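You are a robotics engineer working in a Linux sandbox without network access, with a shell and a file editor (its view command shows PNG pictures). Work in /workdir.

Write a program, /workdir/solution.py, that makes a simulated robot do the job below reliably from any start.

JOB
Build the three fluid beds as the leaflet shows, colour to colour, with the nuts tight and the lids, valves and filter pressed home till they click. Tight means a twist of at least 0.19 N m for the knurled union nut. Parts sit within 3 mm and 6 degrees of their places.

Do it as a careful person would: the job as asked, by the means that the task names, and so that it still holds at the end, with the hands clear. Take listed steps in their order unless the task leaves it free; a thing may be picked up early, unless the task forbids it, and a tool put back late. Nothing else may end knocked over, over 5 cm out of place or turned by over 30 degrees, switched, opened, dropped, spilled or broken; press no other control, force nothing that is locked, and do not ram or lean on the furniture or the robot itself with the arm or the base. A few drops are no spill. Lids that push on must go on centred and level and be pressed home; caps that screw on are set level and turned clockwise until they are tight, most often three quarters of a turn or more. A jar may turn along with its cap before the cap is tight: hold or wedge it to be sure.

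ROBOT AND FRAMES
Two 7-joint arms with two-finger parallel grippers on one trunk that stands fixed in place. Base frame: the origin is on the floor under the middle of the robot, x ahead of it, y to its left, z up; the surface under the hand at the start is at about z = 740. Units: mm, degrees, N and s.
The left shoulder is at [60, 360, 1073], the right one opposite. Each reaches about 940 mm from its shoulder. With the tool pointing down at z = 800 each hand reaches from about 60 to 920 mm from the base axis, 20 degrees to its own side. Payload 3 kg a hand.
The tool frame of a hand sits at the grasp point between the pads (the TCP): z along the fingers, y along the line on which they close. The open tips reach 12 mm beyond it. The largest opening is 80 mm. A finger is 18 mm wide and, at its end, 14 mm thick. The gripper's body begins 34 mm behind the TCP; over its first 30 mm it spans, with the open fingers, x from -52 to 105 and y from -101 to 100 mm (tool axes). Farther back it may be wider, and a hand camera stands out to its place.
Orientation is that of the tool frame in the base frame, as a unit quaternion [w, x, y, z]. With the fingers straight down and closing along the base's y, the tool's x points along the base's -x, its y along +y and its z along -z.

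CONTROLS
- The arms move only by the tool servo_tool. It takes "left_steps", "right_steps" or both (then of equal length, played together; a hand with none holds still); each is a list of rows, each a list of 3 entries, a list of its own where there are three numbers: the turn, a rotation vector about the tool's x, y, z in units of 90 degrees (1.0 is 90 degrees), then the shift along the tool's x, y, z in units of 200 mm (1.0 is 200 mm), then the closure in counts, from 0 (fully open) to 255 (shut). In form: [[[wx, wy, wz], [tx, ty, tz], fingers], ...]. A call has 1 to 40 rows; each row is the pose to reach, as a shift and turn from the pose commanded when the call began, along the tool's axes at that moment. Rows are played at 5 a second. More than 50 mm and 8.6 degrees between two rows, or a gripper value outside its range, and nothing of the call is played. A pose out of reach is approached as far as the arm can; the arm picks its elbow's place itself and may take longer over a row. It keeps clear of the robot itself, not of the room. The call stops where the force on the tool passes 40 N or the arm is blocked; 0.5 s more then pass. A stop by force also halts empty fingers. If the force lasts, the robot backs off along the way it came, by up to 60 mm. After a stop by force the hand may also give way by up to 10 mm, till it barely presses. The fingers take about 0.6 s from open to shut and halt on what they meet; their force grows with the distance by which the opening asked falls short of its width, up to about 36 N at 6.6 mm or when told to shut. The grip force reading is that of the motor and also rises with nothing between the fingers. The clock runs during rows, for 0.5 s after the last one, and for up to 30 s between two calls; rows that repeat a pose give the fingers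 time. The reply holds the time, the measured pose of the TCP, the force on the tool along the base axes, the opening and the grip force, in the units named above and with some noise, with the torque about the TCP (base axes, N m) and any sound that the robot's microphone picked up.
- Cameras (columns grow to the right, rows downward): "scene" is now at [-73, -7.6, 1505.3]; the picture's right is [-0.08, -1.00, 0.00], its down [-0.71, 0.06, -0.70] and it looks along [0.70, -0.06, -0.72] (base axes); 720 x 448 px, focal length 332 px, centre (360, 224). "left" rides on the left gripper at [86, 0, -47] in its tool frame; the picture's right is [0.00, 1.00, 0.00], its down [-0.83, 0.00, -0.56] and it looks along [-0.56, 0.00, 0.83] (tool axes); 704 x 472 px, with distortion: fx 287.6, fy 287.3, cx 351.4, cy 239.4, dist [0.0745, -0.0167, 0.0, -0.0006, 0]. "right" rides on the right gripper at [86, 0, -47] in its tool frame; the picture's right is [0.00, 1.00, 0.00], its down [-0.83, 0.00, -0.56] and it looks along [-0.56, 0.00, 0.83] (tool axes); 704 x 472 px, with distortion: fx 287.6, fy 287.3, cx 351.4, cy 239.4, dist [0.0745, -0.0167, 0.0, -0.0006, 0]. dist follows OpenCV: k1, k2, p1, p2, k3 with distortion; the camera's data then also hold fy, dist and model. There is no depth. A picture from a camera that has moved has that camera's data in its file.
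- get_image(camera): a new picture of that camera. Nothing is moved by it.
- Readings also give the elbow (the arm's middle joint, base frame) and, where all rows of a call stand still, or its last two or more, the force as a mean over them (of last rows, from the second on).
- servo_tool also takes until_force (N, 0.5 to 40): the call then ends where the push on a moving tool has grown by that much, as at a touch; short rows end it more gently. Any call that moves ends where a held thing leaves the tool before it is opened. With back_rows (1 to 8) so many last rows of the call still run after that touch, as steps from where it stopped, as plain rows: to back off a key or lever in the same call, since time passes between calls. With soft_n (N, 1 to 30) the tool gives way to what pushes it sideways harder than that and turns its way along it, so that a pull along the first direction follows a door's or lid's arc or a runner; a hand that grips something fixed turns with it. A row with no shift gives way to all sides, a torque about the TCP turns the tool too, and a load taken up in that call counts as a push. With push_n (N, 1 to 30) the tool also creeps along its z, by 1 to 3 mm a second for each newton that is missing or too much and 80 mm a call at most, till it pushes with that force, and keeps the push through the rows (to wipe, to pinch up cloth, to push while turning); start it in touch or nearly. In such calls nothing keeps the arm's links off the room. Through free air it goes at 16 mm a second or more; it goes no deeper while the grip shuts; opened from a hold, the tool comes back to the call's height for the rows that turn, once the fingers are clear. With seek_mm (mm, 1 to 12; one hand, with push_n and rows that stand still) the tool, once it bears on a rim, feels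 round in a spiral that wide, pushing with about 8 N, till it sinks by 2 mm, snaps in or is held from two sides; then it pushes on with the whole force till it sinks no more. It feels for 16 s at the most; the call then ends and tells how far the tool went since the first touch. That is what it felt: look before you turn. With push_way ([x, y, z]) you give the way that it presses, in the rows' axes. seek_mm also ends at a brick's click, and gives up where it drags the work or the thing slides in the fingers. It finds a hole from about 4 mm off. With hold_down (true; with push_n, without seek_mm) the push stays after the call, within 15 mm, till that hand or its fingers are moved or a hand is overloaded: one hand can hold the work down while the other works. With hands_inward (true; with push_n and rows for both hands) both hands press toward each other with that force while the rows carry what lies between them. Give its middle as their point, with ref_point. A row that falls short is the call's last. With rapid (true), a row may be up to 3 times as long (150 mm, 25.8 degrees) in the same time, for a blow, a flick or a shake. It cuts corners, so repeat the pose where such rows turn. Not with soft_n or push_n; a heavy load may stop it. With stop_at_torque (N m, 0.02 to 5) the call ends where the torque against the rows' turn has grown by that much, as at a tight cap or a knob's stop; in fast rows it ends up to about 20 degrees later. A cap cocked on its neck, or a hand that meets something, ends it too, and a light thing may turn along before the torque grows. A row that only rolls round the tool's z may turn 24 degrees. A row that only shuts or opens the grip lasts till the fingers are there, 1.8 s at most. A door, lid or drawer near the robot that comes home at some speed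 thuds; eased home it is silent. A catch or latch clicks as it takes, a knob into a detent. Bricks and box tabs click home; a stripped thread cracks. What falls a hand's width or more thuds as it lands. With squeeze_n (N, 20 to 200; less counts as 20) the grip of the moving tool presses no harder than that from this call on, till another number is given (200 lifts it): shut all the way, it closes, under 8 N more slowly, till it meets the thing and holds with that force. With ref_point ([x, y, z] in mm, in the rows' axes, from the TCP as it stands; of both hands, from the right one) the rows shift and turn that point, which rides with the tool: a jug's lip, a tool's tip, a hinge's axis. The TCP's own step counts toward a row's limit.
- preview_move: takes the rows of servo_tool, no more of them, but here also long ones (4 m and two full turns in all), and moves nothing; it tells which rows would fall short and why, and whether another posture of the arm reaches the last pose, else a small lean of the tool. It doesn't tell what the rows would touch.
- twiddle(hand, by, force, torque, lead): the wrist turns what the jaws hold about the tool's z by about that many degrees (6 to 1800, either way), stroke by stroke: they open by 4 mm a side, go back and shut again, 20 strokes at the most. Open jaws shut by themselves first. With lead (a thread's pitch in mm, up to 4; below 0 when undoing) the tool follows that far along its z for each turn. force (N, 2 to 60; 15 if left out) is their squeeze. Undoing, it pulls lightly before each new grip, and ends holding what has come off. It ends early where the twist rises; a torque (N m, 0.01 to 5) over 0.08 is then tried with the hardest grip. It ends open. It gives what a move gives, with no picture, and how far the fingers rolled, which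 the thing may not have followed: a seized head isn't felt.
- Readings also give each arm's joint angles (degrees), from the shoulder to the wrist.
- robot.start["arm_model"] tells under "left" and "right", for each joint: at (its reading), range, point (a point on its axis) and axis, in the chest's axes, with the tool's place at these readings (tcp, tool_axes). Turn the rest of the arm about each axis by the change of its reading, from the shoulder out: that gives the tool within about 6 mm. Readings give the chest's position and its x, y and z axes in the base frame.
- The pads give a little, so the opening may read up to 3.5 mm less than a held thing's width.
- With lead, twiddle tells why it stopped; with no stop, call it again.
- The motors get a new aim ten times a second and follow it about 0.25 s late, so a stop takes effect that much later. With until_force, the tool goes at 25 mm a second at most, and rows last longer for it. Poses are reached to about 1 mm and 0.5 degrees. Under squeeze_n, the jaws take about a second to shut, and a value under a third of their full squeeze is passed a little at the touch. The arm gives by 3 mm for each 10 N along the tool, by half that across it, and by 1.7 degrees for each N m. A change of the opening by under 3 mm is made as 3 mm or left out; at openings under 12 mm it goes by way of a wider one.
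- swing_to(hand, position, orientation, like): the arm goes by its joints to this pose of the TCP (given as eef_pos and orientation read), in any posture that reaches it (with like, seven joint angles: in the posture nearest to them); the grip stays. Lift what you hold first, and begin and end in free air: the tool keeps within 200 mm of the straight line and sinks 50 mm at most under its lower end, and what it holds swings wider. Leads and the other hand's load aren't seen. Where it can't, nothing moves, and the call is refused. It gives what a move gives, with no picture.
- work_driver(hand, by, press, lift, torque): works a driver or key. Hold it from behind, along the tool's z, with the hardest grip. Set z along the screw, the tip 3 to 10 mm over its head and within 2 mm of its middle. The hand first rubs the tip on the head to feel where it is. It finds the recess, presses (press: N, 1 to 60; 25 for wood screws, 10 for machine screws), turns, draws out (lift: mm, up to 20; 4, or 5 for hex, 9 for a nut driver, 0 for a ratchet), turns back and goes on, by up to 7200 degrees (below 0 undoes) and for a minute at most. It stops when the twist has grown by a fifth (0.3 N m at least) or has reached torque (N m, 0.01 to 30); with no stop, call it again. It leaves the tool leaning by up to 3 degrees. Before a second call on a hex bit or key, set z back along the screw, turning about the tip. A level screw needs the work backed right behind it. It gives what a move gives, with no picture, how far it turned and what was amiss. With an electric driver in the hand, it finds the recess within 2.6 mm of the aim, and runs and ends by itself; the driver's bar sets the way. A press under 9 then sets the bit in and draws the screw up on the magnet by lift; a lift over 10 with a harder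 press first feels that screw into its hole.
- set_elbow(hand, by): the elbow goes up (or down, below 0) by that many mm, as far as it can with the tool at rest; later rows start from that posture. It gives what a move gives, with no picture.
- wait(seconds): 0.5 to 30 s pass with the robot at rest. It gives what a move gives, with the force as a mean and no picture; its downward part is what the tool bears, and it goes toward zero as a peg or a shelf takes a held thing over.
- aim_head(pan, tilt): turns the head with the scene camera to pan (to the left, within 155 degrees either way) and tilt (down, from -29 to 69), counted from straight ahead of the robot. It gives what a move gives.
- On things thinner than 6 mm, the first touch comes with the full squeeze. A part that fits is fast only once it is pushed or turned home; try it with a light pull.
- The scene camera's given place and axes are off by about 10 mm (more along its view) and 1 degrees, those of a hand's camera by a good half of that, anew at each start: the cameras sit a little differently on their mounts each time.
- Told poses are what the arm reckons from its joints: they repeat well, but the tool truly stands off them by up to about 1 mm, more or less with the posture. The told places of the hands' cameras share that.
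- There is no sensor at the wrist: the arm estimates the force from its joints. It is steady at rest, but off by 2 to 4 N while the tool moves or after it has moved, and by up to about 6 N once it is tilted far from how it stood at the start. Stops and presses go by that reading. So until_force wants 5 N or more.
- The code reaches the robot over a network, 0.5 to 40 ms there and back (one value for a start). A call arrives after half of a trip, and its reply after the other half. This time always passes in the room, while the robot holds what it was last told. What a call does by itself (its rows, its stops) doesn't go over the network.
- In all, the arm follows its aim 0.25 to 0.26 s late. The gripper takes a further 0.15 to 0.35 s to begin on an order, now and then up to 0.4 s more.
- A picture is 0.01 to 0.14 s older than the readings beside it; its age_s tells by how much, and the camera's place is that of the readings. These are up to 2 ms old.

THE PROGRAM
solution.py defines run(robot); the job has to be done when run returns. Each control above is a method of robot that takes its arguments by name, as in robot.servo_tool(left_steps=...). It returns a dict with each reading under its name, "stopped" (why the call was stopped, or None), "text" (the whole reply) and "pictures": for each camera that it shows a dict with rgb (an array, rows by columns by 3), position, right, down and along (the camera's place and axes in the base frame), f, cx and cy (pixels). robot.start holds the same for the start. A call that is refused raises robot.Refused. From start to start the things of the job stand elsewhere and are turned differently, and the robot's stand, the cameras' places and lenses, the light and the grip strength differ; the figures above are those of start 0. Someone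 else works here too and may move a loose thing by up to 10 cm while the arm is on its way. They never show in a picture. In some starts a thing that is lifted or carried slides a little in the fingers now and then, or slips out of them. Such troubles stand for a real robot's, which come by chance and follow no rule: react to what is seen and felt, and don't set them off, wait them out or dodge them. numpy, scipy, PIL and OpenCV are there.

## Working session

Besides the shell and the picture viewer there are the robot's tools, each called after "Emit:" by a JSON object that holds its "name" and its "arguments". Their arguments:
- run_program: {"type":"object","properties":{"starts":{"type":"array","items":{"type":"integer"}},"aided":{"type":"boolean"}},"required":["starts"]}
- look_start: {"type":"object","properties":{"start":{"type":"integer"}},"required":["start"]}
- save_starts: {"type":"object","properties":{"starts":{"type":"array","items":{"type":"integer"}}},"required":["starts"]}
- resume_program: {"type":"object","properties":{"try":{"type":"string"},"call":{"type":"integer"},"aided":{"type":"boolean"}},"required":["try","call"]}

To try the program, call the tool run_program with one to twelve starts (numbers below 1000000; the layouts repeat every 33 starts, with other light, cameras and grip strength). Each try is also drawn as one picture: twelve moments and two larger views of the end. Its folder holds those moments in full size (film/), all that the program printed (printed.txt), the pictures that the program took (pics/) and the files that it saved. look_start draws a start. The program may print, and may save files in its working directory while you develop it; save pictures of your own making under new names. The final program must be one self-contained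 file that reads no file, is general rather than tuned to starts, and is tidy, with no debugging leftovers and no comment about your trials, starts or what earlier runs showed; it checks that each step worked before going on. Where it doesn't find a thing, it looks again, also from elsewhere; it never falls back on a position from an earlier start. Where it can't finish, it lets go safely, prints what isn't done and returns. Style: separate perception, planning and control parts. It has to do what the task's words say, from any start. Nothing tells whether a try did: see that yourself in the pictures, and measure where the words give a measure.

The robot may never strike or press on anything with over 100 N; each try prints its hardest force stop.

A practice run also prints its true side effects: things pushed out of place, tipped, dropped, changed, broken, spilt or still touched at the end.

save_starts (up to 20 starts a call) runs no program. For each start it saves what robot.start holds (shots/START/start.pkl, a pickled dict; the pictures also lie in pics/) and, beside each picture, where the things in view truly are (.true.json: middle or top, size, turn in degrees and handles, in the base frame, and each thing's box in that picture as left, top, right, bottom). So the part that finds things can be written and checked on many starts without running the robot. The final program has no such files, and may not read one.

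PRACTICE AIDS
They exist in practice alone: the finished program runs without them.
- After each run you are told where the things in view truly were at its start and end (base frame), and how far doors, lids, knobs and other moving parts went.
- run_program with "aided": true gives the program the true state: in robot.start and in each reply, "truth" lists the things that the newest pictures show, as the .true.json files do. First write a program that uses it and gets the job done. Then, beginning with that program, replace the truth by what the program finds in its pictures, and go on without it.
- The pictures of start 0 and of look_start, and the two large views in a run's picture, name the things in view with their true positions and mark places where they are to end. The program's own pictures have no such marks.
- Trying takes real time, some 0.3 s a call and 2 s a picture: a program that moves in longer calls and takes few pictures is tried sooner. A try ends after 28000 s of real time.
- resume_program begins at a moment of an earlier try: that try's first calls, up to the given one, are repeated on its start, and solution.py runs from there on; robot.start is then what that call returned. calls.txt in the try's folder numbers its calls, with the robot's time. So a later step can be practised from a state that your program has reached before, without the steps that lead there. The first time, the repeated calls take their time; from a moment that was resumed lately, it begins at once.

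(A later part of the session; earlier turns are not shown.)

```bash
cd /workdir; cat dev/src/i_job.py
```

```text
# ======================================================================================
# The job
# ======================================================================================

# Views of the manifold for a camera's calibration: yaw, lean, distance.
CALIBRATION_VIEWS = [(0, -20, 260), (35, -15, 200), (0, 15, 210), (-45, -15, 190), (-95, 0, 230), (-135, 0, 230)]
# Where each camera looks to cover its half of the table, in the manifold's frame.
SURVEY_SPOTS = {"left": [(-170, 60), (30, 60), (170, 60), (170, 310), (10, 310), (-170, 310)],
                "right": [(-170, -160), (30, -160), (170, -160), (170, -400), (10, -400), (-170, -400)]}
# Views of one place from three sides: yaw, lean.
ROUND_VIEWS = [(0, -20), (-70, 12), (35, 12)]
SNAP_KINDS, SNAP_FORCE = ("lid", "valve", "filter"), 32.0
# Pressing doesn't right these parts when they lean in their seats: they are taken out and fitted anew.
TALL_KINDS = ("tube", "valve", "filter")
# The opening at which the fingertips bear on a part's top.
TAMP_OPENING = {"disc": 10, "ring": 10, "tube": 22, "nut": 45, "lid": 10, "valve": 0, "filter": 0}
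# The torque that ends a stroke on a nut, and over how many strokes its noisy reading is averaged.
TORQUE_LIMIT, TIGHT_STROKES = 0.5, 8
ATTEMPTS, TOUCHES = 12, 24


def is_tight(running, seated):
    """Whether the torque of the strokes on a nut that is down stands clearly above that of its free run."""
    idle = np.clip(np.median(running or [0]), 0.1, 0.3)
    return len(seated) >= TIGHT_STROKES and np.mean(seated[-TIGHT_STROKES:]) > idle + 0.55 * (TORQUE_LIMIT - idle)


class Job:
    def __init__(self, robot):
        self.robot = robot
        self.arms = {side: Arm(robot, side) for side in ("left", "right")}
        self.arm = None
        self.held = None
        self.bench = self.planner = None
        self.tight = []

    # ---------------------------------------------------------------- getting about

    @staticmethod
    def draw_back(arm, roll=0.0):
        """Takes a hand up and away from the work, and puts its elbow back in place."""
        high = at_height(arm.aim, max(arm.aim[2], CLEAR_HEIGHT))
        free = np.clip(high, [460, -380, 0], [600, 380, READY_HEIGHT])
        arm.follow([(high, arm.aim_rotation)], pace=25.0)
        arm.follow([(free, arm.aim_rotation)])
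        arm.take_posture(free, tool_rotation(arm.reach.yaw(free, roll)))

    def park(self, arm):
        self.draw_back(arm)
        home = np.array([400.0, 390.0 * arm.reach.sign, PARKED_HEIGHT])
        arm.take_posture(home, TOOL_DOWN)
        if np.linalg.norm(arm.position - home) > 20:
            arm.follow([(home, TOOL_DOWN)])

    def use(self, side):
        if self.arm and self.arm.side != side:
            self.park(self.arm)
        self.arm = self.arms[side]
        if self.arm.position[2] > READY_HEIGHT + 100 or self.arm.reach.has_drifted(self.arm.joints):
            self.draw_back(self.arm)
        return self.arm

    def go(self, position, rotation):
        """Takes the hand to a pose, if need be by way of a better posture."""
        arm = self.arm

        def route():
            return self.planner.route(arm.side, arm.joints, arm.pose, (position, rotation), arm.width, self.held)

        try:
            if not (waypoints := route()):
                self.draw_back(arm, arm.reach.roll(position, tool_yaw(rotation)))
                waypoints = route()
            if not waypoints:
                raise Trouble(f"there is no free way for the {arm.side} hand")
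            arm.travel(waypoints, pace=40.0, rest=1)
        except Trouble as trouble:
            self.check_hold()
            if "left the tool" not in str(trouble):
                self.planner.shun(arm.side, position, rotation)
                self.draw_back(arm)
            raise

    def look_down(self, side, target, distance=190.0, yaw=0.0, lean=-20.0):
        self.use(side)
        self.go(*self.planner.overlook(side, target, distance, yaw, lean))
        self.arm.jaws(80)
        return self.arm.look()

    # ---------------------------------------------------------------- finding things

    def survey(self):
        for arm in self.arms.values():
            self.park(arm)
        rough = self.find_manifold()
        frames, views = {}, []
        for side in ("right", "left"):
            frames[side], close_views = self.calibrate_hand(self.use(side), rough)
            views += close_views
            for x, y in SURVEY_SPOTS[side]:
                views.append(self.look_from_high(frames[side].to_base([x, y, -PLATE_HEIGHT]), 300, 0, -20))
        seats = plan_seats(collar_colours(close_views, frames["left"]))
        self.bench = Bench(frames, seats, views)
        self.planner = Planner(self.bench, {side: arm.reach for side, arm in self.arms.items()})
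        self.find_missing()

    def find_manifold(self):
        for pan, tilt in ((0, 47), (-20, 42), (20, 52)):
            self.robot.aim_head(pan=pan, tilt=tilt)
            frame = spot_manifold(View(self.robot.get_image(camera="scene")["pictures"]["scene"]))
            if frame:
                return frame
        raise Trouble("the manifold is not to be seen")

    def look_from_high(self, target, distance, yaw, lean):
        poses = [view_pose(target, distance, yaw, lean + more) for more in range(0, 55, 5)]
        self.arm.follow([next((pose for pose in poses if self.arm.reach.allows(*pose, 8)), poses[-1])], rest=2)
        return self.arm.look()

    def calibrate_hand(self, arm, frame):
        views, holes = [], []
        for spin in (0, -15, 15):
            for yaw, lean, distance in CALIBRATION_VIEWS:
                view = self.look_from_high(frame.to_base([-35, -20, 0]), distance,
                                           frame.yaw + arm.reach.sign * (yaw + spin), lean)
                pixels = find_holes(view, frame, *((30, 2) if views else (60, 8)))
                if pixels is not None:
                    frame = frame if views else frame_from_holes(view, pixels, frame.origin[2])
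                    views, holes = views + [view], holes + [pixels]
            if len(views) >= 4:
                fitted, mount, quality = calibrate(views, holes, frame)
                if quality > 0.65:
                    arm.mount = mount
                    return fitted, views
                views, holes = [], []
        raise Trouble(f"the {arm.side} camera can't make out the manifold")

    def find_missing(self):
        """Looks for parts that aren't accounted for: where they were lost, then all over the table."""
        bench = self.bench
        for part in bench.lost[::-1]:
            self.find_in_seats(part)
            if part.name in bench.missing() and (views := self.look_round(part.centre)):
                bench.search(views, self.arm.side, propped=True)
        for (shift, yaw), side in product(((-40, -50), (20, -140)), sorted(self.arms, key=self.arm.side.__ne__)):
            self.comb(side, [bench.frames[side].to_base([x + shift, y, 0]) for x, y in SURVEY_SPOTS[side]], yaw)
        bench.lost.clear()
        if bench.missing():
            raise Trouble("can't find: " + ", ".join(f"{colour} {kind}".strip() for kind, colour in bench.missing()))

    def glance(self, side, place, yaw, lean):
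        """A list with one view of a place on the table, which is empty if the hand doesn't get there."""
        with suppress(Trouble):
            return [self.look_down(side, at_height(place, TABLE_Z), 260, yaw * self.arms[side].reach.sign, lean)]
        return []

    def look_round(self, place):
        """Views of a place from several sides, by the hand in use unless it lies far over on the other's side."""
        side = self.arm.side if abs(place[1]) < 200 else "left" if place[1] > 0 else "right"
        return [view for yaw, lean in ROUND_VIEWS for view in self.glance(side, place, yaw, lean)]

    def comb(self, side, places, yaw):
        """Looks at one place after the other for as long as a part is missing."""
        bench, views = self.bench, []
        for place in places:
            if bench.missing():
                views += self.glance(side, place, yaw, -10)
                if len(views) > 1:
                    bench.search(views[-4:], side)
        if views:
            bench.search(views, side, propped=True)

    def find_in_seats(self, part):
        """Takes a lost part as fitted if it has fallen into a seat of its own."""
        bench = self.bench
        for seat in bench.open_seats():
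            place = bench.frames[self.arm.side].to_base(seat.centre)
            if seat.name == part.name and seat.name in bench.missing() and flat_distance(place, part.centre) < 70:
                with suppress(Trouble):
                    self.check(seat)

    # ---------------------------------------------------------------- picking and putting down

    def take(self, part, plan):
        """Picks a part up. `plan(sides)` gives the grasp, anew after each closer look."""
        grasp = plan(self.arms)
        arm, lean = self.use(grasp.side), 5 if part.kind == "tube" else -20
        views = [self.look_down(arm.side, part.centre, 190, tool_yaw(grasp.rotation), lean)]
        self.bench.clutter.carve(views)
        for closer in (True, False):
            self.bench.measure(part, views, arm.side)
            grasp = plan([arm.side], grasp.rotation)
            if grasp is None:
                raise Trouble(f"the {part} can't be taken as planned")
            arm.jaws(grasp.opening)
            if closer or not np.allclose(grasp.rotation, arm.rotation, atol=0.1):
                self.go(at_height(grasp.position, max(part.top + 32, grasp.position[2] + 45)), grasp.rotation)
            if closer:
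                views.append(arm.look())
        self.grip(part, grasp)

    def grip(self, part, grasp):
        arm = self.arm
        arm.settle(at_height(grasp.position, arm.position[2]), grasp.rotation, (0.7, 0.7, 2))
        if not arm.descend(grasp.position[2]):
            arm.shift(30 * UP)
            self.planner.shun(arm.side, grasp.position, grasp.rotation)
            raise Trouble(f"the fingers met something beside the {part}")
        arm.relax()
        arm.settle(at_height(grasp.position, max(arm.position[2] - 0.5, grasp.position[2])), grasp.rotation, 0.5)
        arm.shut(200 if part.kind in SNAP_KINDS else 24)
        held, width = centred(part.held_by(*arm.pose)), arm.width
        if width < max(grasp.width / 2, 3) or not arm.lift(30):
            self.bench.lose(part)
            self.let_go(part.top, grasp.opening)
            raise Trouble(f"the fingers missed the {part}")
        self.bench.loose.remove(part)
        self.held, arm.clicked = held, False
        if abs(width - grasp.width + 1) > 4.5:
            raise Trouble(f"the {part} is not held as planned")

    def check_hold(self):
        """Notes the place at which a part has left the fingers, if it has."""
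        if self.held:
            self.arm.follow([(self.arm.aim, self.arm.aim_rotation)], rest=4)
            if not self.arm.holding:
                self.bench.lose(self.held.carried(*self.arm.pose))
                self.held = None

    def look_at_held(self):
        """Brings the held part's pose in the fingers up to date; gives the view."""
        self.arm.shift(0 * UP, rest=1)
        if not self.arm.holding:
            raise Trouble(f"the {self.held} is not in the fingers")
        view = self.arm.look()
        self.held, slid = find_held(view, self.held, self.arm.pose)
        if slid:
            raise Trouble(f"the {self.held} has slid in the fingers")
        return view

    def put_down(self):
        arm, limit = self.arm, SLANT_LIMIT[self.held.kind]
        elevation = min(resting_elevations(self.held.carried(*arm.pose)),
                        key=lambda elevation: max(lean_for(self.held, elevation)[1], limit))
        spot, yaw = self.planner.resting_place(self.held, elevation, arm.side)
        position, rotation = resting_pose(self.held, spot, yaw, elevation)
        self.go(position + (SLIDE_ROOM + 5) * UP, rotation)
        arm.descend(position[2] + 0.3, pace=3.0)
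        arm.relax()
        self.bench.loose.append(self.held.carried(*arm.pose).resting_on(spot[2]))
        self.let_go(self.bench.loose[-1].top)

    def let_go(self, top, opening=0.0):
        arm = self.arm
        arm.jaws(opening or arm.width + 10)
        self.held = None
        arm.shift(max(top + 22 - arm.position[2], 15) * UP, pace=12.0)

    def is_free(self, part):
        return not self.planner.is_burdened(part) and self.planner.moving_grasp(part, self.arms)

    def move(self, part):
        self.take(part, partial(self.planner.moving_grasp, part))
        self.put_down()

    def set_aside(self, part):
        """Moves a part to where it is easy to take, or else a part that is in its way."""
        tangle = []
        while part and part not in tangle:
            if not self.is_free(part) and (views := self.look_round(part.centre)):
                self.bench.measure(part, views, self.arm.side)
            if self.is_free(part):
                return self.move(part)
            tangle.append(part)
            part = self.planner.blocker(part)
        return self.untangle(tangle)

    def untangle(self, parts):
        """Draws one of these parts out from under the others, or else pushes one along."""
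        for part in parts:
            if self.planner.moving_grasp(part, self.arms):
                return self.move(part)
        for part in parts[::-1]:
            if shove := self.planner.shove(part):
                return self.push(part, *shove)
        raise Trouble(f"no hand can get at the {parts[0]}")

    def push(self, part, side, position, rotation, way):
        arm = self.use(side)
        arm.jaws(FORK_OPENING)
        self.go(position + 30 * UP, rotation)
        arm.settle(position + 30 * UP, rotation, (0.7, 0.7, 2))
        if arm.descend(position[2], pace=3.0):
            arm.follow([(arm.aim + way, rotation)], pace=5.0, until_force=12)
        else:
            self.planner.shun(side, position, rotation)
        part.centre = part.centre + at_height(arm.position - position, 0)
        self.bench.lose(part)
        arm.shift(40 * UP - 2 * unit(way), pace=12.0)
        raise Trouble(f"the {part} had to be pushed along")

    def fetch(self, seat):
        """Gets a part for this seat into a hand, held so that it can be fitted."""
        for _ in range(6):
            part = self.planner.next_for(seat)
            if (part.name == seat.name and not self.planner.is_burdened(part)
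                    and self.planner.fitting_grasp(part, seat, self.arms)):
                return self.take(part, partial(self.planner.fitting_grasp, part, seat))
            self.set_aside(part)
        raise Trouble(f"the {seat} can't be got hold of in the right way")

    # ---------------------------------------------------------------- fitting

    def line_up(self, seat):
        """Holds the part over its seat and measures both; gives the tool's last pose and the part's depth then."""
        arm, bench = self.arm, self.bench
        frame, mouth = bench.frames[arm.side], at_height(seat.centre, HEIGHTS[seat.kind][1])
        yaw = self.planner.fitting_yaw(self.held, seat, arm.side)
        if yaw is not None:
            self.go(*holding_pose(self.held, frame.to_base(mouth) + (SLIDE_ROOM + 1) * UP, yaw))
            view = self.look_at_held()
            frame = refit_frame(view, frame, bench.fitted, [self.held.carried(*arm.pose)], frame.to_base(seat.centre))
        if yaw is None or lean_for(self.held, 90)[1] > 2 or self.planner.fitting_yaw(self.held, seat, arm.side) is None:
            raise Trouble(f"the {seat} sits badly in the fingers")
        position, rotation = fitting_pose(self.held, seat, frame, yaw)
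        return position, rotation, holding_pose(self.held, frame.to_base(mouth), yaw)[0][2] - position[2]

    def insert(self, seat):
        """Lowers the held part into its seat; where it meets the rim instead, it is lifted and tried close by."""
        arm = self.arm
        position, rotation, depth = self.line_up(seat)
        above, misses = position + (depth + 3) * UP, []
        entered = position[2] + (depth - 1.3 if seat.kind in STATIONS else min(depth / 2, 6))
        arm.clicked = False
        while arm.position[2] > position[2] + min(depth / 2, 6) and not arm.clicked:
            if len(misses) == TOUCHES:
                raise Trouble(f"the {seat} doesn't go into its seat")
            if misses:
                above[2] = max(above[2], arm.position[2] + 2)
                arm.shift((above[2] - arm.aim[2]) * UP, pace=8.0)
            arm.settle(above + likeliest_offset(misses, tool_yaw(rotation)), rotation)
            arm.lower(position[2] - (0 if seat.kind in RELEASE_HEIGHT else 3), pace=4.0 if depth > 20 else 2.0)
            misses.append(arm.position - position)
            if seat.kind in SNAP_KINDS and arm.position[2] < entered:
                arm.press(SNAP_FORCE, position[2] - 4)
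                entered = arm.position[2] - 1.3
        arm.relax()
        self.let_go(max(self.held.carried(*arm.pose).top, above[2] - 15))

    def fit(self, seat):
        if seat in self.bench.open_seats():
            self.fetch(seat)
            self.insert(seat)
            self.check(seat)

    def inspect(self, body):
        """Looks at a fitted part, in doubt from several sides; gives it as seen and how far too high it stands."""
        bench, side, sightings = self.bench, self.arm.side, []
        frame, others = bench.frames[side], [other for other in bench.fitted if other is not body]
        place = frame.to_base(body.centre)
        for yaw in (-25, 25, 0):
            lean = 0 if body.kind in ("disc", "ring") else 18
            view = self.look_down(side, place, 150, yaw * self.arm.reach.sign, lean)
            manifold = Manifold(refit_frame(view, frame, bench.fitted, [], place), others)
            if seen := find_seated(view, body, manifold):
                sightings.append((manifold.frame.from_base(seen.centre), seen.axis))
                centre, axis = np.median(sightings, 0)
                if angle_between(unit(axis), UP) < 4 and abs(centre[2] - body.centre[2]) < 2:
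                    break
        if not sightings:
            bench.unfit(body)
            raise Trouble(f"the {body} is not in its seat")
        return replace(body, centre=frame.to_base(centre), axis=unit(axis)), centre[2] - body.centre[2]

    def check(self, seat):
        """Counts a seat as filled once its part sits right and, if it is a push fit, has been pressed home."""
        body = replace(seat, centre=seat.centre + NUT_TRAVEL * UP * (seat.kind == "nut"))
        self.bench.fitted.append(body)
        home, felt_home = self.bench.frames[self.arm.side].origin[2] + body.top, False
        for remaining in range(4, -1, -1):
            seen, rise = self.inspect(body)
            if abs(rise) < 2.8 and seen.tilt < 6 and (felt_home or self.arm.clicked or body.kind not in SNAP_KINDS):
                return
            if body.kind in TALL_KINDS and seen.tilt >= 6:
                break
            rise = self.tamp(seen, home)
            if abs(rise) < 2 and (felt_home or not remaining):
                return
            felt_home = abs(rise) < 2
            if rise < -2:
                break
        self.bench.unfit(body)
        if rise > -2:
            self.bench.loose.append(seen)
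        raise Trouble(f"the {body} doesn't sit right")

    def tamp(self, part, home):
        """Presses on a part with the fingertips; tells how far above the height `home` they then feel its top."""
        arm, opening = self.arm, TAMP_OPENING[part.kind]
        position, rotation = self.planner.tamping_pose(part, opening, arm.side)
        arm.jaws(opening)
        self.go(position + 15 * UP, rotation)
        arm.settle(position + 15 * UP, rotation)
        arm.clicked, end = False, position[2] + home - part.top
        arm.lower(end - 4, pace=1.5)
        arm.press(SNAP_FORCE if part.kind in SNAP_KINDS else 7, end - 3)
        felt = arm.position[2] - end
        arm.shift(35 * UP, pace=12.0)
        arm.jaws(60)
        return felt

    def tighten(self, nut):
        """Runs a nut down by counted strokes, goes on till it is felt to be tight, and looks whether it is down."""
        for _ in range(6):
            plan = self.planner.nut_strokes(nut)
            if plan.first - plan.last > 8:
                break
            self.set_aside(self.planner.nut_blocker(nut))
        self.use(plan.side)
        running, seated, home = [], [], HEIGHTS["nut"][0]
        last_rise = nut.centre[2] - home
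        while not is_tight(running, seated) and len(seated) < 50 and len(running) < 200:
            self.work_nut(nut, plan, running, seated)
        nut.centre = at_height(nut.centre, home)
        rise = self.inspect(nut)[1]
        if not is_tight(running, seated) or (rise > 0.6 and not last_rise - 0.5 < rise < 2.5):
            nut.centre = nut.centre + max(rise, 0) * UP
            raise Trouble("a nut is not yet down and tight")
        self.tight.append(nut)

    def work_nut(self, nut, plan, running, seated):
        """One spell of strokes, which ends before the nearly straight wrist has wound itself up."""
        arm, yaw = self.arm, plan.middle
        position, rotation = plan.pose(yaw)
        high = at_height(position, CLEAR_HEIGHT)
        arm.jaws(68)
        if np.linalg.norm(high - arm.position) > 10:
            self.go(high, tool_rotation(yaw, 25))
            arm.take_posture(high, rotation)
        arm.travel([(position + 60 * UP, rotation)], pace=25.0)
        try:
            if not arm.descend(position[2]):
                raise Trouble("the hand met something beside a nut")
            drift, roll = np.zeros(3), arm.joints[4]
            for _ in range(40):
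                slack = nut.centre[2] - HEIGHTS["nut"][0]
                stroke = plan.next(0 if TORQUE_LIMIT in running[-2:] else 360 * slack / NUT_PITCH)
                first, last = stroke.first, stroke.last
                arm.jaws(66, then=stroke.arc(yaw, first, drift))
                error = stroke.pose(first)[0] - arm.position
                if np.linalg.norm(error) > 2:
                    arm.shift(0.7 * error)
                drift += error if np.linalg.norm(error) > 2 else 0.3 * error
                arm.shut(stroke.squeeze)
                arc = stroke.arc(first, last, drift, sink=0.5 + NUT_PITCH * (first - last) / 360)
                (running if slack > 0.01 else seated).append(arm.twist(arc, plan.axis_point, TORQUE_LIMIT))
                yaw = first + wrap(tool_yaw(arm.rotation) - first)
                nut.centre = nut.centre - min(NUT_PITCH * (first - yaw) / 360, slack) * UP
                if is_tight(running, seated) or abs(arm.joints[4] - roll) > 28:
                    break
        finally:
            arm.jaws(68, then=plan.arc(yaw, plan.middle))
            arm.follow([(high, rotation)], pace=20.0)
        arm.take_posture(high, rotation)

    def make_room(self):
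        for _ in self.bench.seats:
            part = self.planner.hemmed_in()
            if part:
                self.set_aside(part)

    # ---------------------------------------------------------------- the whole

    def empty_hand(self):
        self.check_hold()
        if self.held:
            self.put_down()

    def persist(self, step, *arguments):
        """Does a step; after a mishap it empties the hand, finds what was lost and tries again."""
        for remaining in range(ATTEMPTS - 1, -1, -1):
            try:
                self.empty_hand()
                self.find_missing()
                return step(*arguments)
            except Trouble as trouble:
                if not remaining:
                    raise
                print(f"Trying again: {trouble}.")

    def build(self):
        self.survey()
        for kind in HEIGHTS:
            self.build_step(kind)

    def build_step(self, kind):
        if kind == "tube":
            self.persist(self.make_room)
        for seat in self.bench.open_seats():
            if seat.kind == kind:
                self.persist(self.fit, seat)
        for nut in self.slack_nuts():
            self.persist(self.tighten, nut)

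    def slack_nuts(self):
        return [body for body in self.bench.fitted if body.kind == "nut" and body not in self.tight]

    def left_to_do(self):
        if self.bench is None:
            return "everything"
        counts = Counter([f"fit {seat}" for seat in self.bench.open_seats()] + ["tighten nut"] * len(self.slack_nuts()))
        return ", ".join(f"{step} ({count})" for step, count in counts.items())

    def withdraw(self):
        """Puts down whatever is held and takes the hand away."""
        if self.arm:
            with suppress(Trouble):
                self.empty_hand()
            with suppress(Trouble):
                self.park(self.arm)


def run(robot):
    job = Job(robot)
    try:
        job.build()
        print("The three fluid beds are built.")
    except Trouble as trouble:
        print(f"Stopped: {trouble}. Not done: {job.left_to_do()}.")
    job.withdraw()
```

```bash
cd /workdir; cat dev/src/g_plan.py
```

```text
# ======================================================================================
# Planning: clearance, grasps, free spots and routes
# ======================================================================================

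HAND_BODY = np.vstack(
    [grid_points([-18, 0, 18], np.linspace(-102, 102, 21), [-34, -58, -83, -108]),
     grid_points([-52, -42, -32], [-16, 0, 16], [-45, -62, -80]),
     grid_points([-25, 0, 25], [-90, -68], [-115, -155])]
    + [grid_points([x], [-13, 0, 13], [z]) for x, z in
       [(35, -85), (55, -75), (73, -61), (85, -55), (97, -49), (103, -58), (109, -68), (90, -82)]]
    + [circle(np.array([0, 0, z]), radius, 12)[0] for z, radius in [(-110, 45), (-150, 50), (-200, 65), (-250, 65)]])

# The fingertips' height over the foot of a standing part, and where along a lying part they may take it.
TIP_HEIGHT = {"disc": 5.5, "ring": 4.5, "tube": 40.0, "nut": 12.0, "lid": 8.0, "valve": 25.0, "filter": 30.0}
STATIONS = {"valve": (12, 16, 8, -3, -7), "filter": (4, -4, 12, -12, 17, -20)}
# The soft ring stays round only when it is held by its wall: the opening then, and its middle's offset.
WALL_GRIP, WALL_OFFSET = 7.0, 18.5
# The opening at which the fingertips push a part along.
FORK_OPENING = 8

# Leans of the hand: to stand a valve or the filter up, to get at an awkward part, to tip one over.
RAISING_LEAN, AWKWARD_LEANS, TIPPING_LEANS = -47.0, (0, 10, -15, 20, 30, -30, 42, -47), (-50, -45, 40, 45)

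# How far from level a part may be put down and still fall back into place.
SLANT_LIMIT = {"disc": 55, "ring": 55, "tube": 15, "nut": 42, "lid": 42, "valve": 40, "filter": 40}

# A fitted tube keeps the palm off its nut, so the pads' corners take the nut from the side, just short of its axis.
PAD_CORNER, NUT_GRIP_HEIGHT = np.array([-9.0, 0.8, 12.0]), 28.0
# Pads that slip far on a tight nut are wedged off it, so its last turn is made in short, gentle strokes.
SHORT_STROKE, LAST_TURN = 13.0, 60.0

# Heights of the TCP: clear of the work, ready to begin, and parked out of the other arm's way.
CLEAR_HEIGHT, READY_HEIGHT, PARKED_HEIGHT = 970.0, 1060.0, 1330.0
# The room left under a carried part, in case it slides down in the fingers.
SLIDE_ROOM = 22.0
# The most that a joint can turn from one waypoint to the next.
WRIST_PACE = 25.0
# How far the middle of the forearm stays from things on the table, and from the wall.
WRIST_ROOM, WALL_ROOM = 85.0, 158.0


@lru_cache(maxsize=200)
def hand_points(opening):
    depths, *outline = np.array(FINGER_SECTIONS, float)[::-1].T
    fingers = []
    for z, side in product((12, 7, 2, -5, -14, -24), (1, -1)):
        half, inner, outer = (np.interp(z, depths, values) for values in outline)
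        across = side * (opening / 2 + np.linspace(inner, outer, 4))
        fingers.append(grid_points(np.linspace(-half, half, 5), across, [z]))
    return np.vstack(fingers + [HAND_BODY])


def hand_at(position, rotation, opening):
    return hand_points(round(opening)) @ rotation.T + position


def swept(points, way, step=10.0):
    """Points all along their way."""
    shares = np.linspace(0, 1, int(np.linalg.norm(way) / step) + 2)
    return (points + shares[:, None, None] * way).reshape(-1, 3)


def clearance(points, solids, enough=20.0):
    for solid in solids:
        if not isinstance(solid, Body) or ((points - solid.centre) ** 2).sum(1).min() < (40 + enough) ** 2:
            enough = min(enough, float(solid.distance(points).min()))
    return enough


def view_pose(target, distance, yaw, lean):
    rotation = tool_rotation(yaw, lean)
    return target - rotation @ (CAMERA_PLACE + distance * CAMERA_SIGHT), rotation


def centred(held):
    """How a part sits in the tool's frame once the pads have closed on it."""
    axis = held.axis if abs(held.axis[1]) > 0.7 else unit(held.axis * [1, 0, 1])
    x, y, z = held.centre
    return replace(held, centre=np.array([x, np.sign(y) * WALL_OFFSET * (held.kind == "ring"), z]), axis=axis)


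def by_cost(grasps, like):
    """Grasps from best to worst, in favour of those turned like the given rotation."""
    return sorted(grasps, key=lambda g: g.cost - (0 if like is None else np.trace(like.T @ g.rotation) > 2.97))


def lean_for(held, elevation):
    """The lean of the hand that brings a held part's axis nearest to this elevation, and what is left."""
    leans = np.radians(np.arange(-50, 50.1, 0.25))
    heights = -held.axis[0] * np.sin(leans) - held.axis[2] * np.cos(leans)
    misses = np.abs(np.degrees(np.arcsin(np.clip(heights, -1, 1))) - elevation)
    best = np.argmin(misses + 10 * np.abs(leans))
    return float(np.degrees(leans[best])), float(misses[best])


def holding_pose(held, centre, yaw, elevation=90.0):
    """The tool's pose that puts a held part's middle at `centre`."""
    rotation = tool_rotation(yaw, lean_for(held, elevation)[0])
    return centre - rotation @ held.centre, rotation


def fitting_pose(held, seat, frame, yaw):
    """The tool's pose when it has brought a held part as far into its seat as it can."""
    position, rotation = holding_pose(held, frame.to_base(seat.centre), yaw)
    return at_height(position, max(position[2], frame.origin[2] + RELEASE_HEIGHT.get(seat.kind, 0))), rotation


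def resting_pose(held, spot, yaw, elevation):
    """The tool's pose that puts a held part on this spot of the table, or as near it as the fingers allow."""
    part = held.carried(*holding_pose(held, spot, yaw, elevation)).resting_on(spot[2])
    position, rotation = holding_pose(held, part.centre, yaw, elevation)
    return position + max(spot[2] + 1 - hand_at(position, rotation, 70)[:, 2].min(), 0) * UP, rotation


def likeliest_offset(misses, yaw):
    """Where to try next for a seat that was missed at these offsets. The camera errs most along its sight."""
    offsets = grid_points(np.arange(-5, 5.1, 0.25), np.arange(-3, 3.1, 0.25), [0])
    chance = 1 / (1 + (offsets[:, 0] / 2) ** 2 + offsets[:, 1] ** 2) ** 2
    offsets = offsets @ turn(UP, yaw).T
    for miss in misses:
        chance *= 1 - 0.8 * np.exp(-(np.linalg.norm(offsets - miss * [1, 1, 0], axis=1) / 1.05) ** 4)
    return offsets[chance.argmax()]


def resting_elevations(part):
    """How a part may be put down: righted, by way of its side if it is overturned, or failing that as it lies."""
    lying = LYING_SLOPE.get(part.kind, 0.0)
    if part.kind in STATIONS:
        return [lying]
    if part.tilt > 135:
        return [lying, -90.0]
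    return [90.0, lying] if part.kind == "tube" and part.tilt > 20 else [90.0]


def grip_lines(part):
    """Ways to take a part: yaw, place of the fingertips, width between the pads, room needed, drawback."""
    for yaw in np.arange(0, 360, 15) + (heading(part.axis) if part.tilt > 5 else 0):
        skew = abs(direction(yaw + 90) @ part.axis)
        if abs(part.axis[2]) > 0.8 or part.kind == "ring":
            along = (TIP_HEIGHT[part.kind] if part.axis[2] > 0 else 3) - part.layers[-1][1]
            tips = part.centre + along * part.axis * np.sign(part.axis[2])
            width = part.girth(along, 99) if part.axis[2] > 0 else 2 * part.radius
            if skew < 0.1 and part.kind == "ring":
                for offset in (WALL_OFFSET, -WALL_OFFSET):
                    yield yaw, tips + offset * direction(yaw + 90), WALL_GRIP, WALL_GRIP, 0.0
            elif skew < 0.1:
                yield yaw, tips, width, width, 0.0
            elif skew < 0.35 and part.kind != "ring":
                yield yaw, tips, width, width + 30 * skew, 10 * skew
        elif skew < 0.52:
            for rank, station in enumerate(STATIONS.get(part.kind, (0, 15) if part.kind == "tube" else (0,))):
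                width = part.girth(station - 8, station + 8)
                for depth, drawback in ((min(width / 2 - 1.8, 11), 0), (3.5, 2)):
                    yield (yaw, part.centre + station * part.axis - depth * UP, width, width + 20 * skew,
                           drawback + 0.6 * rank + 10 * skew)
        elif skew > 0.95 and part.kind in STATIONS:
            length = part.layers[-1][1] - part.layers[0][0]
            for shift in (0, 2, -2, 4, -4, 6, -6):
                yield (yaw, at_height(part.centre + shift * direction(yaw), part.foot + 2), length, length + 2,
                       2.5 + 0.3 * abs(shift) + 60 * (1 - skew))


@dataclass
class Grasp:
    side: str
    position: np.ndarray
    rotation: np.ndarray
    width: float
    opening: float
    held: Body
    cost: float


@dataclass
class Strokes:
    """How a hand turns a nut: from the first yaw to the last, again and again."""
    side: str
    axis_point: np.ndarray
    lean: float
    first: float
    last: float
    shortfall: float = 4.0
    squeeze: float = 200.0

    @property
    def middle(self):
        return (self.first + self.last) / 2

    def next(self, turn_left):
        """The stroke for a nut that has this far to go."""
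        span = self.first - self.last
        if turn_left > LAST_TURN + SHORT_STROKE:
            return replace(self, last=self.first - min(turn_left - LAST_TURN, span))
        half = min(SHORT_STROKE, span - 3) / 2
        return replace(self, first=self.middle + half, last=self.middle - half, shortfall=1.5, squeeze=29.0)

    def pose(self, yaw):
        rotation = tool_rotation(yaw, self.lean)
        return self.axis_point - self.shortfall * direction(yaw) - rotation @ PAD_CORNER, rotation

    def arc(self, start, end, shift=np.zeros(3), sink=0.0):
        shares = np.linspace(0, 1, int(np.ceil(abs(end - start) / 6)) + 1)[1:]
        poses = [self.pose(start + (end - start) * share) for share in shares]
        return [(position + shift - sink * share * UP, rotation) for (position, rotation), share in zip(poses, shares)]


@dataclass
class Planner:
    bench: Bench
    reaches: dict
    shunned: list = field(default_factory=list)

    def supposing(self, loose, fitted=None):
        """A planner for the bench with other parts on it."""
        bench = copy(self.bench)
        bench.loose, bench.fitted = loose, bench.fitted if fitted is None else fitted
        return replace(self, bench=bench)

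    def solids_round(self, side, place):
        """All solids but those that are stacked at this place."""
        return [solid for solid in self.bench.solids(side)
                if not (isinstance(solid, Body) and flat_distance(solid.centre, place) < 9)]

    def shun(self, side, position, rotation):
        """Keeps later plans away from a pose that the arm didn't get to."""
        self.shunned.append((side, position, rotation))

    def within_reach(self, side, position, rotation, spare=0.0):
        reach = self.reaches[side]
        to_wall = self.bench.wall.beyond(reach.wrist(position, rotation)) - reach.FOREARM_RADIUS - reach.FOREARM_BULGE
        return reach.allows(position, rotation, spare) and reach.sign * position[1] > -330 and to_wall > 32 + spare

    def comfortable(self, side, position, rotation, spare=0.0):
        """Whether the arm can hold a pose with its joints off their stops and its wrist off all things."""
        reach, manifold = self.reaches[side], self.bench.manifold(side)
        if not self.within_reach(side, position, rotation) or any(
                arm == side and flat_distance(position, place) < 25 and np.trace(rotation.T @ turned) > 2.9
                for arm, place, turned in self.shunned):
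            return False
        wrist, slant = reach.wrist(position, rotation), np.hypot(*rotation[:2, 2])
        tall = [body for body in manifold.bodies + self.bench.loose if body.top > manifold.table + 45]
        room = min(clearance(wrist[None], tall, 250), wrist[2] - manifold.table - 10) - WRIST_ROOM
        if room < 0 or (slant < 0.44 and room > reach.FOREARM_BULGE * slant + 3 * spare):
            return room > 0
        joints, margin = reach.posture(position, rotation)
        return margin > 8 + spare and clearance(reach.forearm(joints), tall, 250) > WRIST_ROOM + 3 * spare

    def is_burdened(self, part):
        """Whether another loose part lies on this one."""
        higher = [other for other in self.bench.loose if other.centre[2] > part.centre[2]]
        return clearance(part.rim_points() + 8 * UP, higher) < -1

    def grasps(self, part, side, leans, spare, drawbacks=99.0):
        """The grasps by one arm that keep clear of all else."""
        reach, table, found = self.reaches[side], self.bench.manifold(side).table, []
        solids = self.bench.solids(side, but=part)
        for (yaw, tips, width, span, drawback), lean in product(list(grip_lines(part)), leans):
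            rotation, edge = tool_rotation(yaw, lean), 9 * np.clip(lean / 40, -1, 1)
            position = tips - rotation @ [edge, 0, 12] - 3 * UP * (lean != 0 and part.tilt < 20)
            position[2] += max(table + 1.5 - (position + rotation @ [9 * np.sign(lean), 0, 12])[2], 0)
            if drawback > drawbacks or not self.within_reach(side, position, rotation):
                continue
            held = centred(part.held_by(position, rotation))
            for gap in (6, 3):
                points = hand_at(position, rotation, span + 2 * gap)
                free = clearance(points, solids, 6.0)
                if (free > 1.3 + spare and points[-len(HAND_BODY):, 2].min() > table + 6
                        and part.distance(points, hollow=part.kind == "ring").min() > 1
                        and clearance(swept(points[:-len(HAND_BODY)], 25 * UP), solids, 2.0) > 1):
                    cost = (drawback + 0.05 * abs(lean) + 0.01 * abs(reach.roll(position, yaw) + 20)
                            + 0.1 * max(reach.stretch(position, rotation) - 690, 0)
                            - 0.7 * free - 0.3 * gap - 0.004 * reach.sign * position[1])
                    found.append(Grasp(side, position, rotation, width, span + 2 * gap, held, cost))
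        return found

    def fitting_yaw(self, held, seat, side):
        """The yaw at which a hand can bring a held part into its seat, or None."""
        frame = self.bench.frames[side]
        solids = self.solids_round(side, frame.to_base(seat.centre))
        for room, yaw in product((8, 3), (0, -20, 20, -45, 45, -70, -90)):
            yaw = frame.yaw + self.reaches[side].sign * yaw
            position, rotation = fitting_pose(held, seat, frame, yaw)
            if (clearance(hand_at(position, rotation, 2 * held.radius + 12), solids) > room
                    and self.comfortable(side, position, rotation)):
                return yaw
        return None

    def fitting_grasp(self, part, seat, sides, like=None, spare=0.0):
        """A grasp from which the part can go straight into its seat, or None."""
        lean = 0.0 if part.tilt < 20 else RAISING_LEAN
        if lean and part.kind not in STATIONS:
            return None
        grasps = [grasp for side in sides for grasp in self.grasps(part, side, [lean], spare, drawbacks=0.5)]
        for grasp in by_cost(grasps, like):
            if (lean_for(grasp.held, 90)[1] < 1
                    and self.comfortable(grasp.side, grasp.position, grasp.rotation, spare + 6 * (like is None))
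                    and self.fitting_yaw(grasp.held, seat, grasp.side) is not None):
                return grasp
        return None

    def moving_grasp(self, part, sides, like=None, spare=0.0, righting=False):
        """Any grasp from which the part can be put down again, or None."""
        for elevation in resting_elevations(part)[:1 if righting else None]:
            leans = TIPPING_LEANS if abs(90 - part.tilt - elevation) > 50 else AWKWARD_LEANS
            grasps = [grasp for side in sides for grasp in self.grasps(part, side, leans, spare)]
            for limit, grasp in product((12, SLANT_LIMIT[part.kind]), by_cost(grasps, like)):
                if (lean_for(grasp.held, elevation)[1] < limit - 1
                        and self.comfortable(grasp.side, grasp.position, grasp.rotation, spare)):
                    return grasp
        return None

    def escapes(self, part):
        """Ways in which a part can slide to where a hand can take it, the best first."""
        solids, yaw = self.bench.solids(but=part), self.bench.manifold().frame.yaw
        points = part.rim_points() + 4 * UP
        squeeze, ways = min(clearance(points, solids), 0) - 1.5, []
        for azimuth, length in product(range(0, 360, 15), (25, 45, 70, 100, 135)):
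            way = length * direction(yaw + azimuth)
            around = circle(part.centre + way, part.radius + 24, 16)[0]
            if clearance(swept(points, way), solids) > squeeze:
                cramped = np.mean(np.min([solid.distance(around) for solid in solids], 0) < 1)
                ways.append((600 * cramped + length, way))
        without = self.supposing([other for other in self.bench.loose if other is not part])
        for _, way in sorted(ways, key=lambda option: option[0]):
            moved = replace(part, centre=part.centre + way)
            if without.moving_grasp(moved.resting_on(self.bench.floor_at(moved.centre)), self.reaches, spare=1):
                yield way

    def shove(self, part):
        """How the fingertips can push a part along: the side, the tool's first pose and its way; or None."""
        solids = self.bench.solids(but=part)
        for way in self.escapes(part):
            behind = at_height(part.centre, part.foot + 3) - (part.extent(-unit(way)) + 3) * unit(way)
            sides = sorted(self.reaches, key=lambda side: -self.reaches[side].sign * behind[1])
            for lean, spin, side in product((0, 20, -20, 40, -40), (0, 180, 90, -90), sides):
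                rotation = tool_rotation(heading(way) + spin, lean)
                tips = hand_at(np.zeros(3), rotation, FORK_OPENING)[:-len(HAND_BODY)]
                tips = tips[tips[:, 2] < tips[:, 2].min() + part.top - part.foot]
                position = behind - (tips @ unit(way)).max() * unit(way) - tips[:, 2].min() * UP
                hand = hand_at(position, rotation, FORK_OPENING)
                if (all(self.within_reach(side, position + share * way, rotation) for share in (0, 1))
                        and clearance(swept(hand, 30 * UP), solids + [part], 2.0) > 1.3
                        and clearance(swept(hand, way), solids, 2.0) > 1.3
                        and all(self.comfortable(side, position + share * way, rotation) for share in (0, 1))):
                    return side, position, rotation, way
        return None

    def free_spots(self, side):
        """Places on the table with room all round, away from the work; first those before the manifold."""
        bench = self.bench
        near = bench.frames[side].to_base([-190, 130 * self.reaches[side].sign, 0])
        spots = Map(bench.low, bench.high, 20.0).points.reshape(-1, 3) + bench.manifold(side).table * UP
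        room = np.min([solid.distance(spots + 5 * UP) for solid in bench.solids(side)], 0)
        edge = bench.clutter.to_edge[bench.clutter.patch.index(spots)]
        cost = np.linalg.norm(spots - near, axis=1) - 3 * np.minimum(room, 80)
        good = (room > 45) & (edge > 90) & (bench.manifold().plate.beyond(spots) > 100)
        return spots[good][np.argsort(cost[good])]

    def resting_place(self, held, elevation, side):
        """The spot and yaw at which a hand can put a part down so that it is easy to take up again for fitting."""
        bench, solids, steps = self.bench, self.bench.solids(side), list(HEIGHTS)
        seat = next(seat for seat in bench.open_seats() if seat.name == held.name)
        later = self.supposing([part for part in bench.loose if steps.index(part.kind) >= steps.index(held.kind)],
                               [body for body in bench.seats if steps.index(body.kind) <= steps.index(held.kind)])
        offset = heading(holding_pose(held, UP, 0, elevation)[1] @ held.axis) if elevation < 45 else 0
        for spot, course in product(self.free_spots(side)[:150], (0, -30, 30, -60, -90)):
            yaw = course * self.reaches[side].sign - offset
            pose = resting_pose(held, spot, yaw, elevation)
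            if not self.within_reach(side, *pose, 25) or clearance(hand_at(*pose, 70), solids) < 8:
                continue
            part = held.carried(*pose).resting_on(spot[2])
            if self.comfortable(side, *pose) and (
                    later.fitting_grasp(part, seat, self.reaches, spare=4) if elevation > 45 or held.kind in STATIONS
                    else self.moving_grasp(part, self.reaches, spare=4, righting=True)):
                return spot, yaw
        raise Trouble(f"there is no free place for the {held}")

    def blocker(self, part):
        """The loose part that is most in the way of taking this one, or None."""
        grasp = self.supposing([]).moving_grasp(part, self.reaches)
        if grasp is None:
            return None
        points = np.vstack([hand_at(grasp.position, grasp.rotation, grasp.opening), part.rim_points() + 8 * UP])
        return self.nearest_loose(points, but=part)

    def nearest_loose(self, points, but=None):
        others = [part for part in self.bench.loose if part is not but and clearance(points, [part]) < 5]
        return min(others, key=lambda part: clearance(points, [part]), default=None)

    def next_for(self, seat):
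        """The loose part to be dealt with next for this seat: one that lies on it, or else one that belongs in it."""
        points = swept(self.bench.manifold().frame.to_base(seat.rim_points()), 30 * UP)
        return self.nearest_loose(points) or max((part for part in self.bench.loose if part.name == seat.name),
                                                 key=lambda part: part.centre[1])

    def hemmed_in(self):
        """A loose part that no hand could take once the beds stand, or None."""
        later = self.supposing([], [seat for seat in self.bench.seats if seat.kind != "filter"])
        return next((part for part in self.bench.loose if not later.moving_grasp(part, self.reaches, spare=3)), None)

    def nut_strokes(self, nut):
        """The longest strokes with which a hand can turn this nut."""
        without = self.supposing(self.bench.loose, [body for body in self.bench.fitted if body is not nut])
        options = []
        for side, lean in product(self.reaches, (50, 38)):
            frame = self.bench.frames[side]
            plan = Strokes(side, frame.to_base(at_height(nut.centre, NUT_GRIP_HEIGHT)), lean, frame.yaw, frame.yaw)
            solids = without.bench.solids(side)

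            def possible(yaw):
                return clearance(hand_at(*plan.pose(yaw), 68), solids) > 4 and self.comfortable(side, *plan.pose(yaw))

            if possible(frame.yaw):
                for step in (8, 4, 2, 1, 0.5):
                    while plan.first - frame.yaw < 32 and possible(plan.first + step):
                        plan.first += step
                    while frame.yaw - plan.last < 32 and possible(plan.last - step):
                        plan.last -= step
            options.append(plan)
        return max(options, key=lambda plan: min(plan.first - plan.last, 30)
                   + 0.01 * self.reaches[plan.side].sign * plan.axis_point[1])

    def nut_blocker(self, nut):
        plan = self.supposing([]).nut_strokes(nut)
        yaw = self.bench.frames[plan.side].yaw
        part = self.nearest_loose(np.vstack([hand_at(*pose, 68) for pose in plan.arc(yaw + 14, yaw - 8)]))
        if part is None:
            raise Trouble("no hand can get at a nut")
        return part

    def tamping_pose(self, part, opening, side):
        """The tool's pose with its fingertips on a part's top, one of them on its high side."""
        solids = self.solids_round(side, part.centre)
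        across = heading(part.axis) + 90 if part.tilt > 4 else 0.0
        for lean, spin in product((0, 15, 25), (0, 180, 30, -30, 150, -150, 60, -60, 90, -90)):
            rotation = tool_rotation(across + spin, lean)
            position = at_height(part.centre, part.top) - rotation @ (PAD_CORNER if lean else [0, 0, 12])
            if (clearance(hand_at(position - 5 * UP, rotation, opening), solids) > 4
                    and self.comfortable(side, position, rotation)):
                return position, rotation
        raise Trouble(f"the {part} can't be pressed")

    def overlook(self, side, target, distance, yaw, lean):
        """A pose, as near to the wish as may be, from which the hand's camera looks down on a point."""
        solids = self.bench.solids(side)
        for more, extra, spin in product((0, 15, -15, 30, -30, 45, -55), (0, 50, 110), (0, 45, -45, 90, -90, 180)):
            position, rotation = view_pose(target, distance + extra, yaw + spin, np.clip(lean + more, -50, 50))
            if self.comfortable(side, position, rotation) and clearance(hand_at(position, rotation, 80), solids) > 15:
                return position, rotation
        raise Trouble("a place on the table can't be looked at")

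    def hazard(self, side, points):
        """How bad it would be if a part fell at these places: on other things, into a socket or off the table."""
        bench, patch = self.bench, Map(self.bench.low, self.bench.high, 10.0)
        ground = patch.points + (bench.manifold(side).table + 5) * UP
        x, y, _ = np.moveaxis(bench.frames[side].from_base(ground), -1, 0)
        hazard = (3 * ramp(np.min([solid.distance(ground) for solid in bench.solids(side)], 0), 40, 20)
                  + 12 * ramp(np.min([np.hypot(x, y - socket) for socket in SOCKET_Y], 0), 70, 40)
                  + 4 * ramp(bench.clutter.to_edge[bench.clutter.patch.index(ground)], 180, 80))
        return hazard[patch.index(points)]

    def courses(self, side, start, goal, laden):
        """Ways across the table, the best first: straight, or by a corner at which the hand turns, upright if far."""
        (p0, r0), (p1, r1) = start, goal
        if laden:
            p0, p1 = (at_height(end, min(p0[2], p1[2])) for end in (p0, p1))
        middle = (p0 + p1) / 2
        corners = Map(np.minimum(p0, p1) - 180, np.maximum(p0, p1) + 200, 45.0).points.reshape(-1, 3)
        corners = np.vstack([middle, corners + middle[2] * UP])
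        ends, shares = np.array([p0, p1])[:, None], np.linspace(0.02, 0.98, 25)[:, None, None, None]
        hazard = self.hazard(side, ends + shares * (corners - ends)).mean(0) if laden else 0
        cost = (np.linalg.norm(corners - ends, axis=2) * (1 + hazard)).sum(0)
        cost[0] -= 60
        yaws = tool_yaw(r0), tool_yaw(r1)
        turning = [r0] + [tool_rotation(yaw) for yaw in yaws if abs(wrap(yaws[1] - yaws[0])) > 50] + [r1]
        for index in np.argsort(cost)[:90]:
            yield [(p0, r0)] + [(corners[index], rotation) for rotation in turning if index] + [(p1, r1)]

    def raised(self, side, poses, angles, cloud, sag):
        """The poses, lifted so that the forearm and these points of the tool, which may sag, clear all; or None."""
        solids, reach, heights, lift = self.bench.solids(side), self.reaches[side], [], 0
        solids.remove(self.bench.wall)
        for (position, rotation), joints in zip(poses, angles):
            room = min(12.0, 1 + 0.2 * min(flat_distance(position, poses[end][0]) for end in (0, -1)))
            points, forearm = cloud @ rotation.T + position, reach.forearm(joints)
            lowest = min(points[:, 2].min(), forearm[:, 2].min() - reach.FOREARM_RADIUS)
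            lift = max(lift - 16, TABLE_Z + 4 + sag - lowest, 0)
            while (clearance(points + lift * UP, solids) < room or clearance(points + (lift - sag) * UP, solids) <= 0
                   or clearance(forearm + lift * UP, solids, 99) < reach.FOREARM_RADIUS + room):
                lift += 8
                if lift > 200:
                    return None
            heights.append(position[2] + lift)
        apart = np.abs(np.subtract.outer(range(len(poses)), range(len(poses))))
        heights = (heights - 14 * np.maximum(apart - 1, 0)).max(1)
        poses = [(at_height(position, z), rotation) for (position, rotation), z in zip(poses, heights)]
        return poses if all(reach.allows(*pose, -5) for pose in poses) else None

    def can_follow(self, side, angles):
        """Whether the joints keep off their stops and within their pace, and the forearm off the wall."""
        reach = self.reaches[side]
        to_wall = [self.bench.wall.beyond(reach.forearm(joints)).min() for joints in angles]
        to_stops = reach.margin(angles)
        return (min(to_wall) > min(WALL_ROOM, to_wall[0] - 1) and to_stops.min() > min(2, to_stops[0] - 1)
                and np.abs(np.diff(angles, axis=0)).max() < WRIST_PACE)

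    def route(self, side, joints, start, goal, opening, held):
        """Waypoints by which the arm gets to a pose without touching anything, or None."""
        reach, sag = self.reaches[side], SLIDE_ROOM if held else 10.0
        cloud = np.vstack([hand_points(round(opening))] + ([held.rim_points()] if held else []))
        for stops in self.courses(side, start, goal, held is not None):
            poses = stops[:1] + reach.through(stops, 12 if held else 17, 3.9)
            if all(reach.allows(*pose, -40) for pose in poses):
                angles = reach.track(joints, reach.between(start, poses[0], 40, 8) + poses)[-len(poses):]
                if reach.margin(angles).min() > -15 and (poses := self.raised(side, poses, angles, cloud, sag)):
                    waypoints = poses[:-1:2] + [poses[-1], goal]
                    if self.can_follow(side, reach.track(joints, [start] + reach.through([start] + waypoints, 40, 8))):
                        return waypoints
        return None
```

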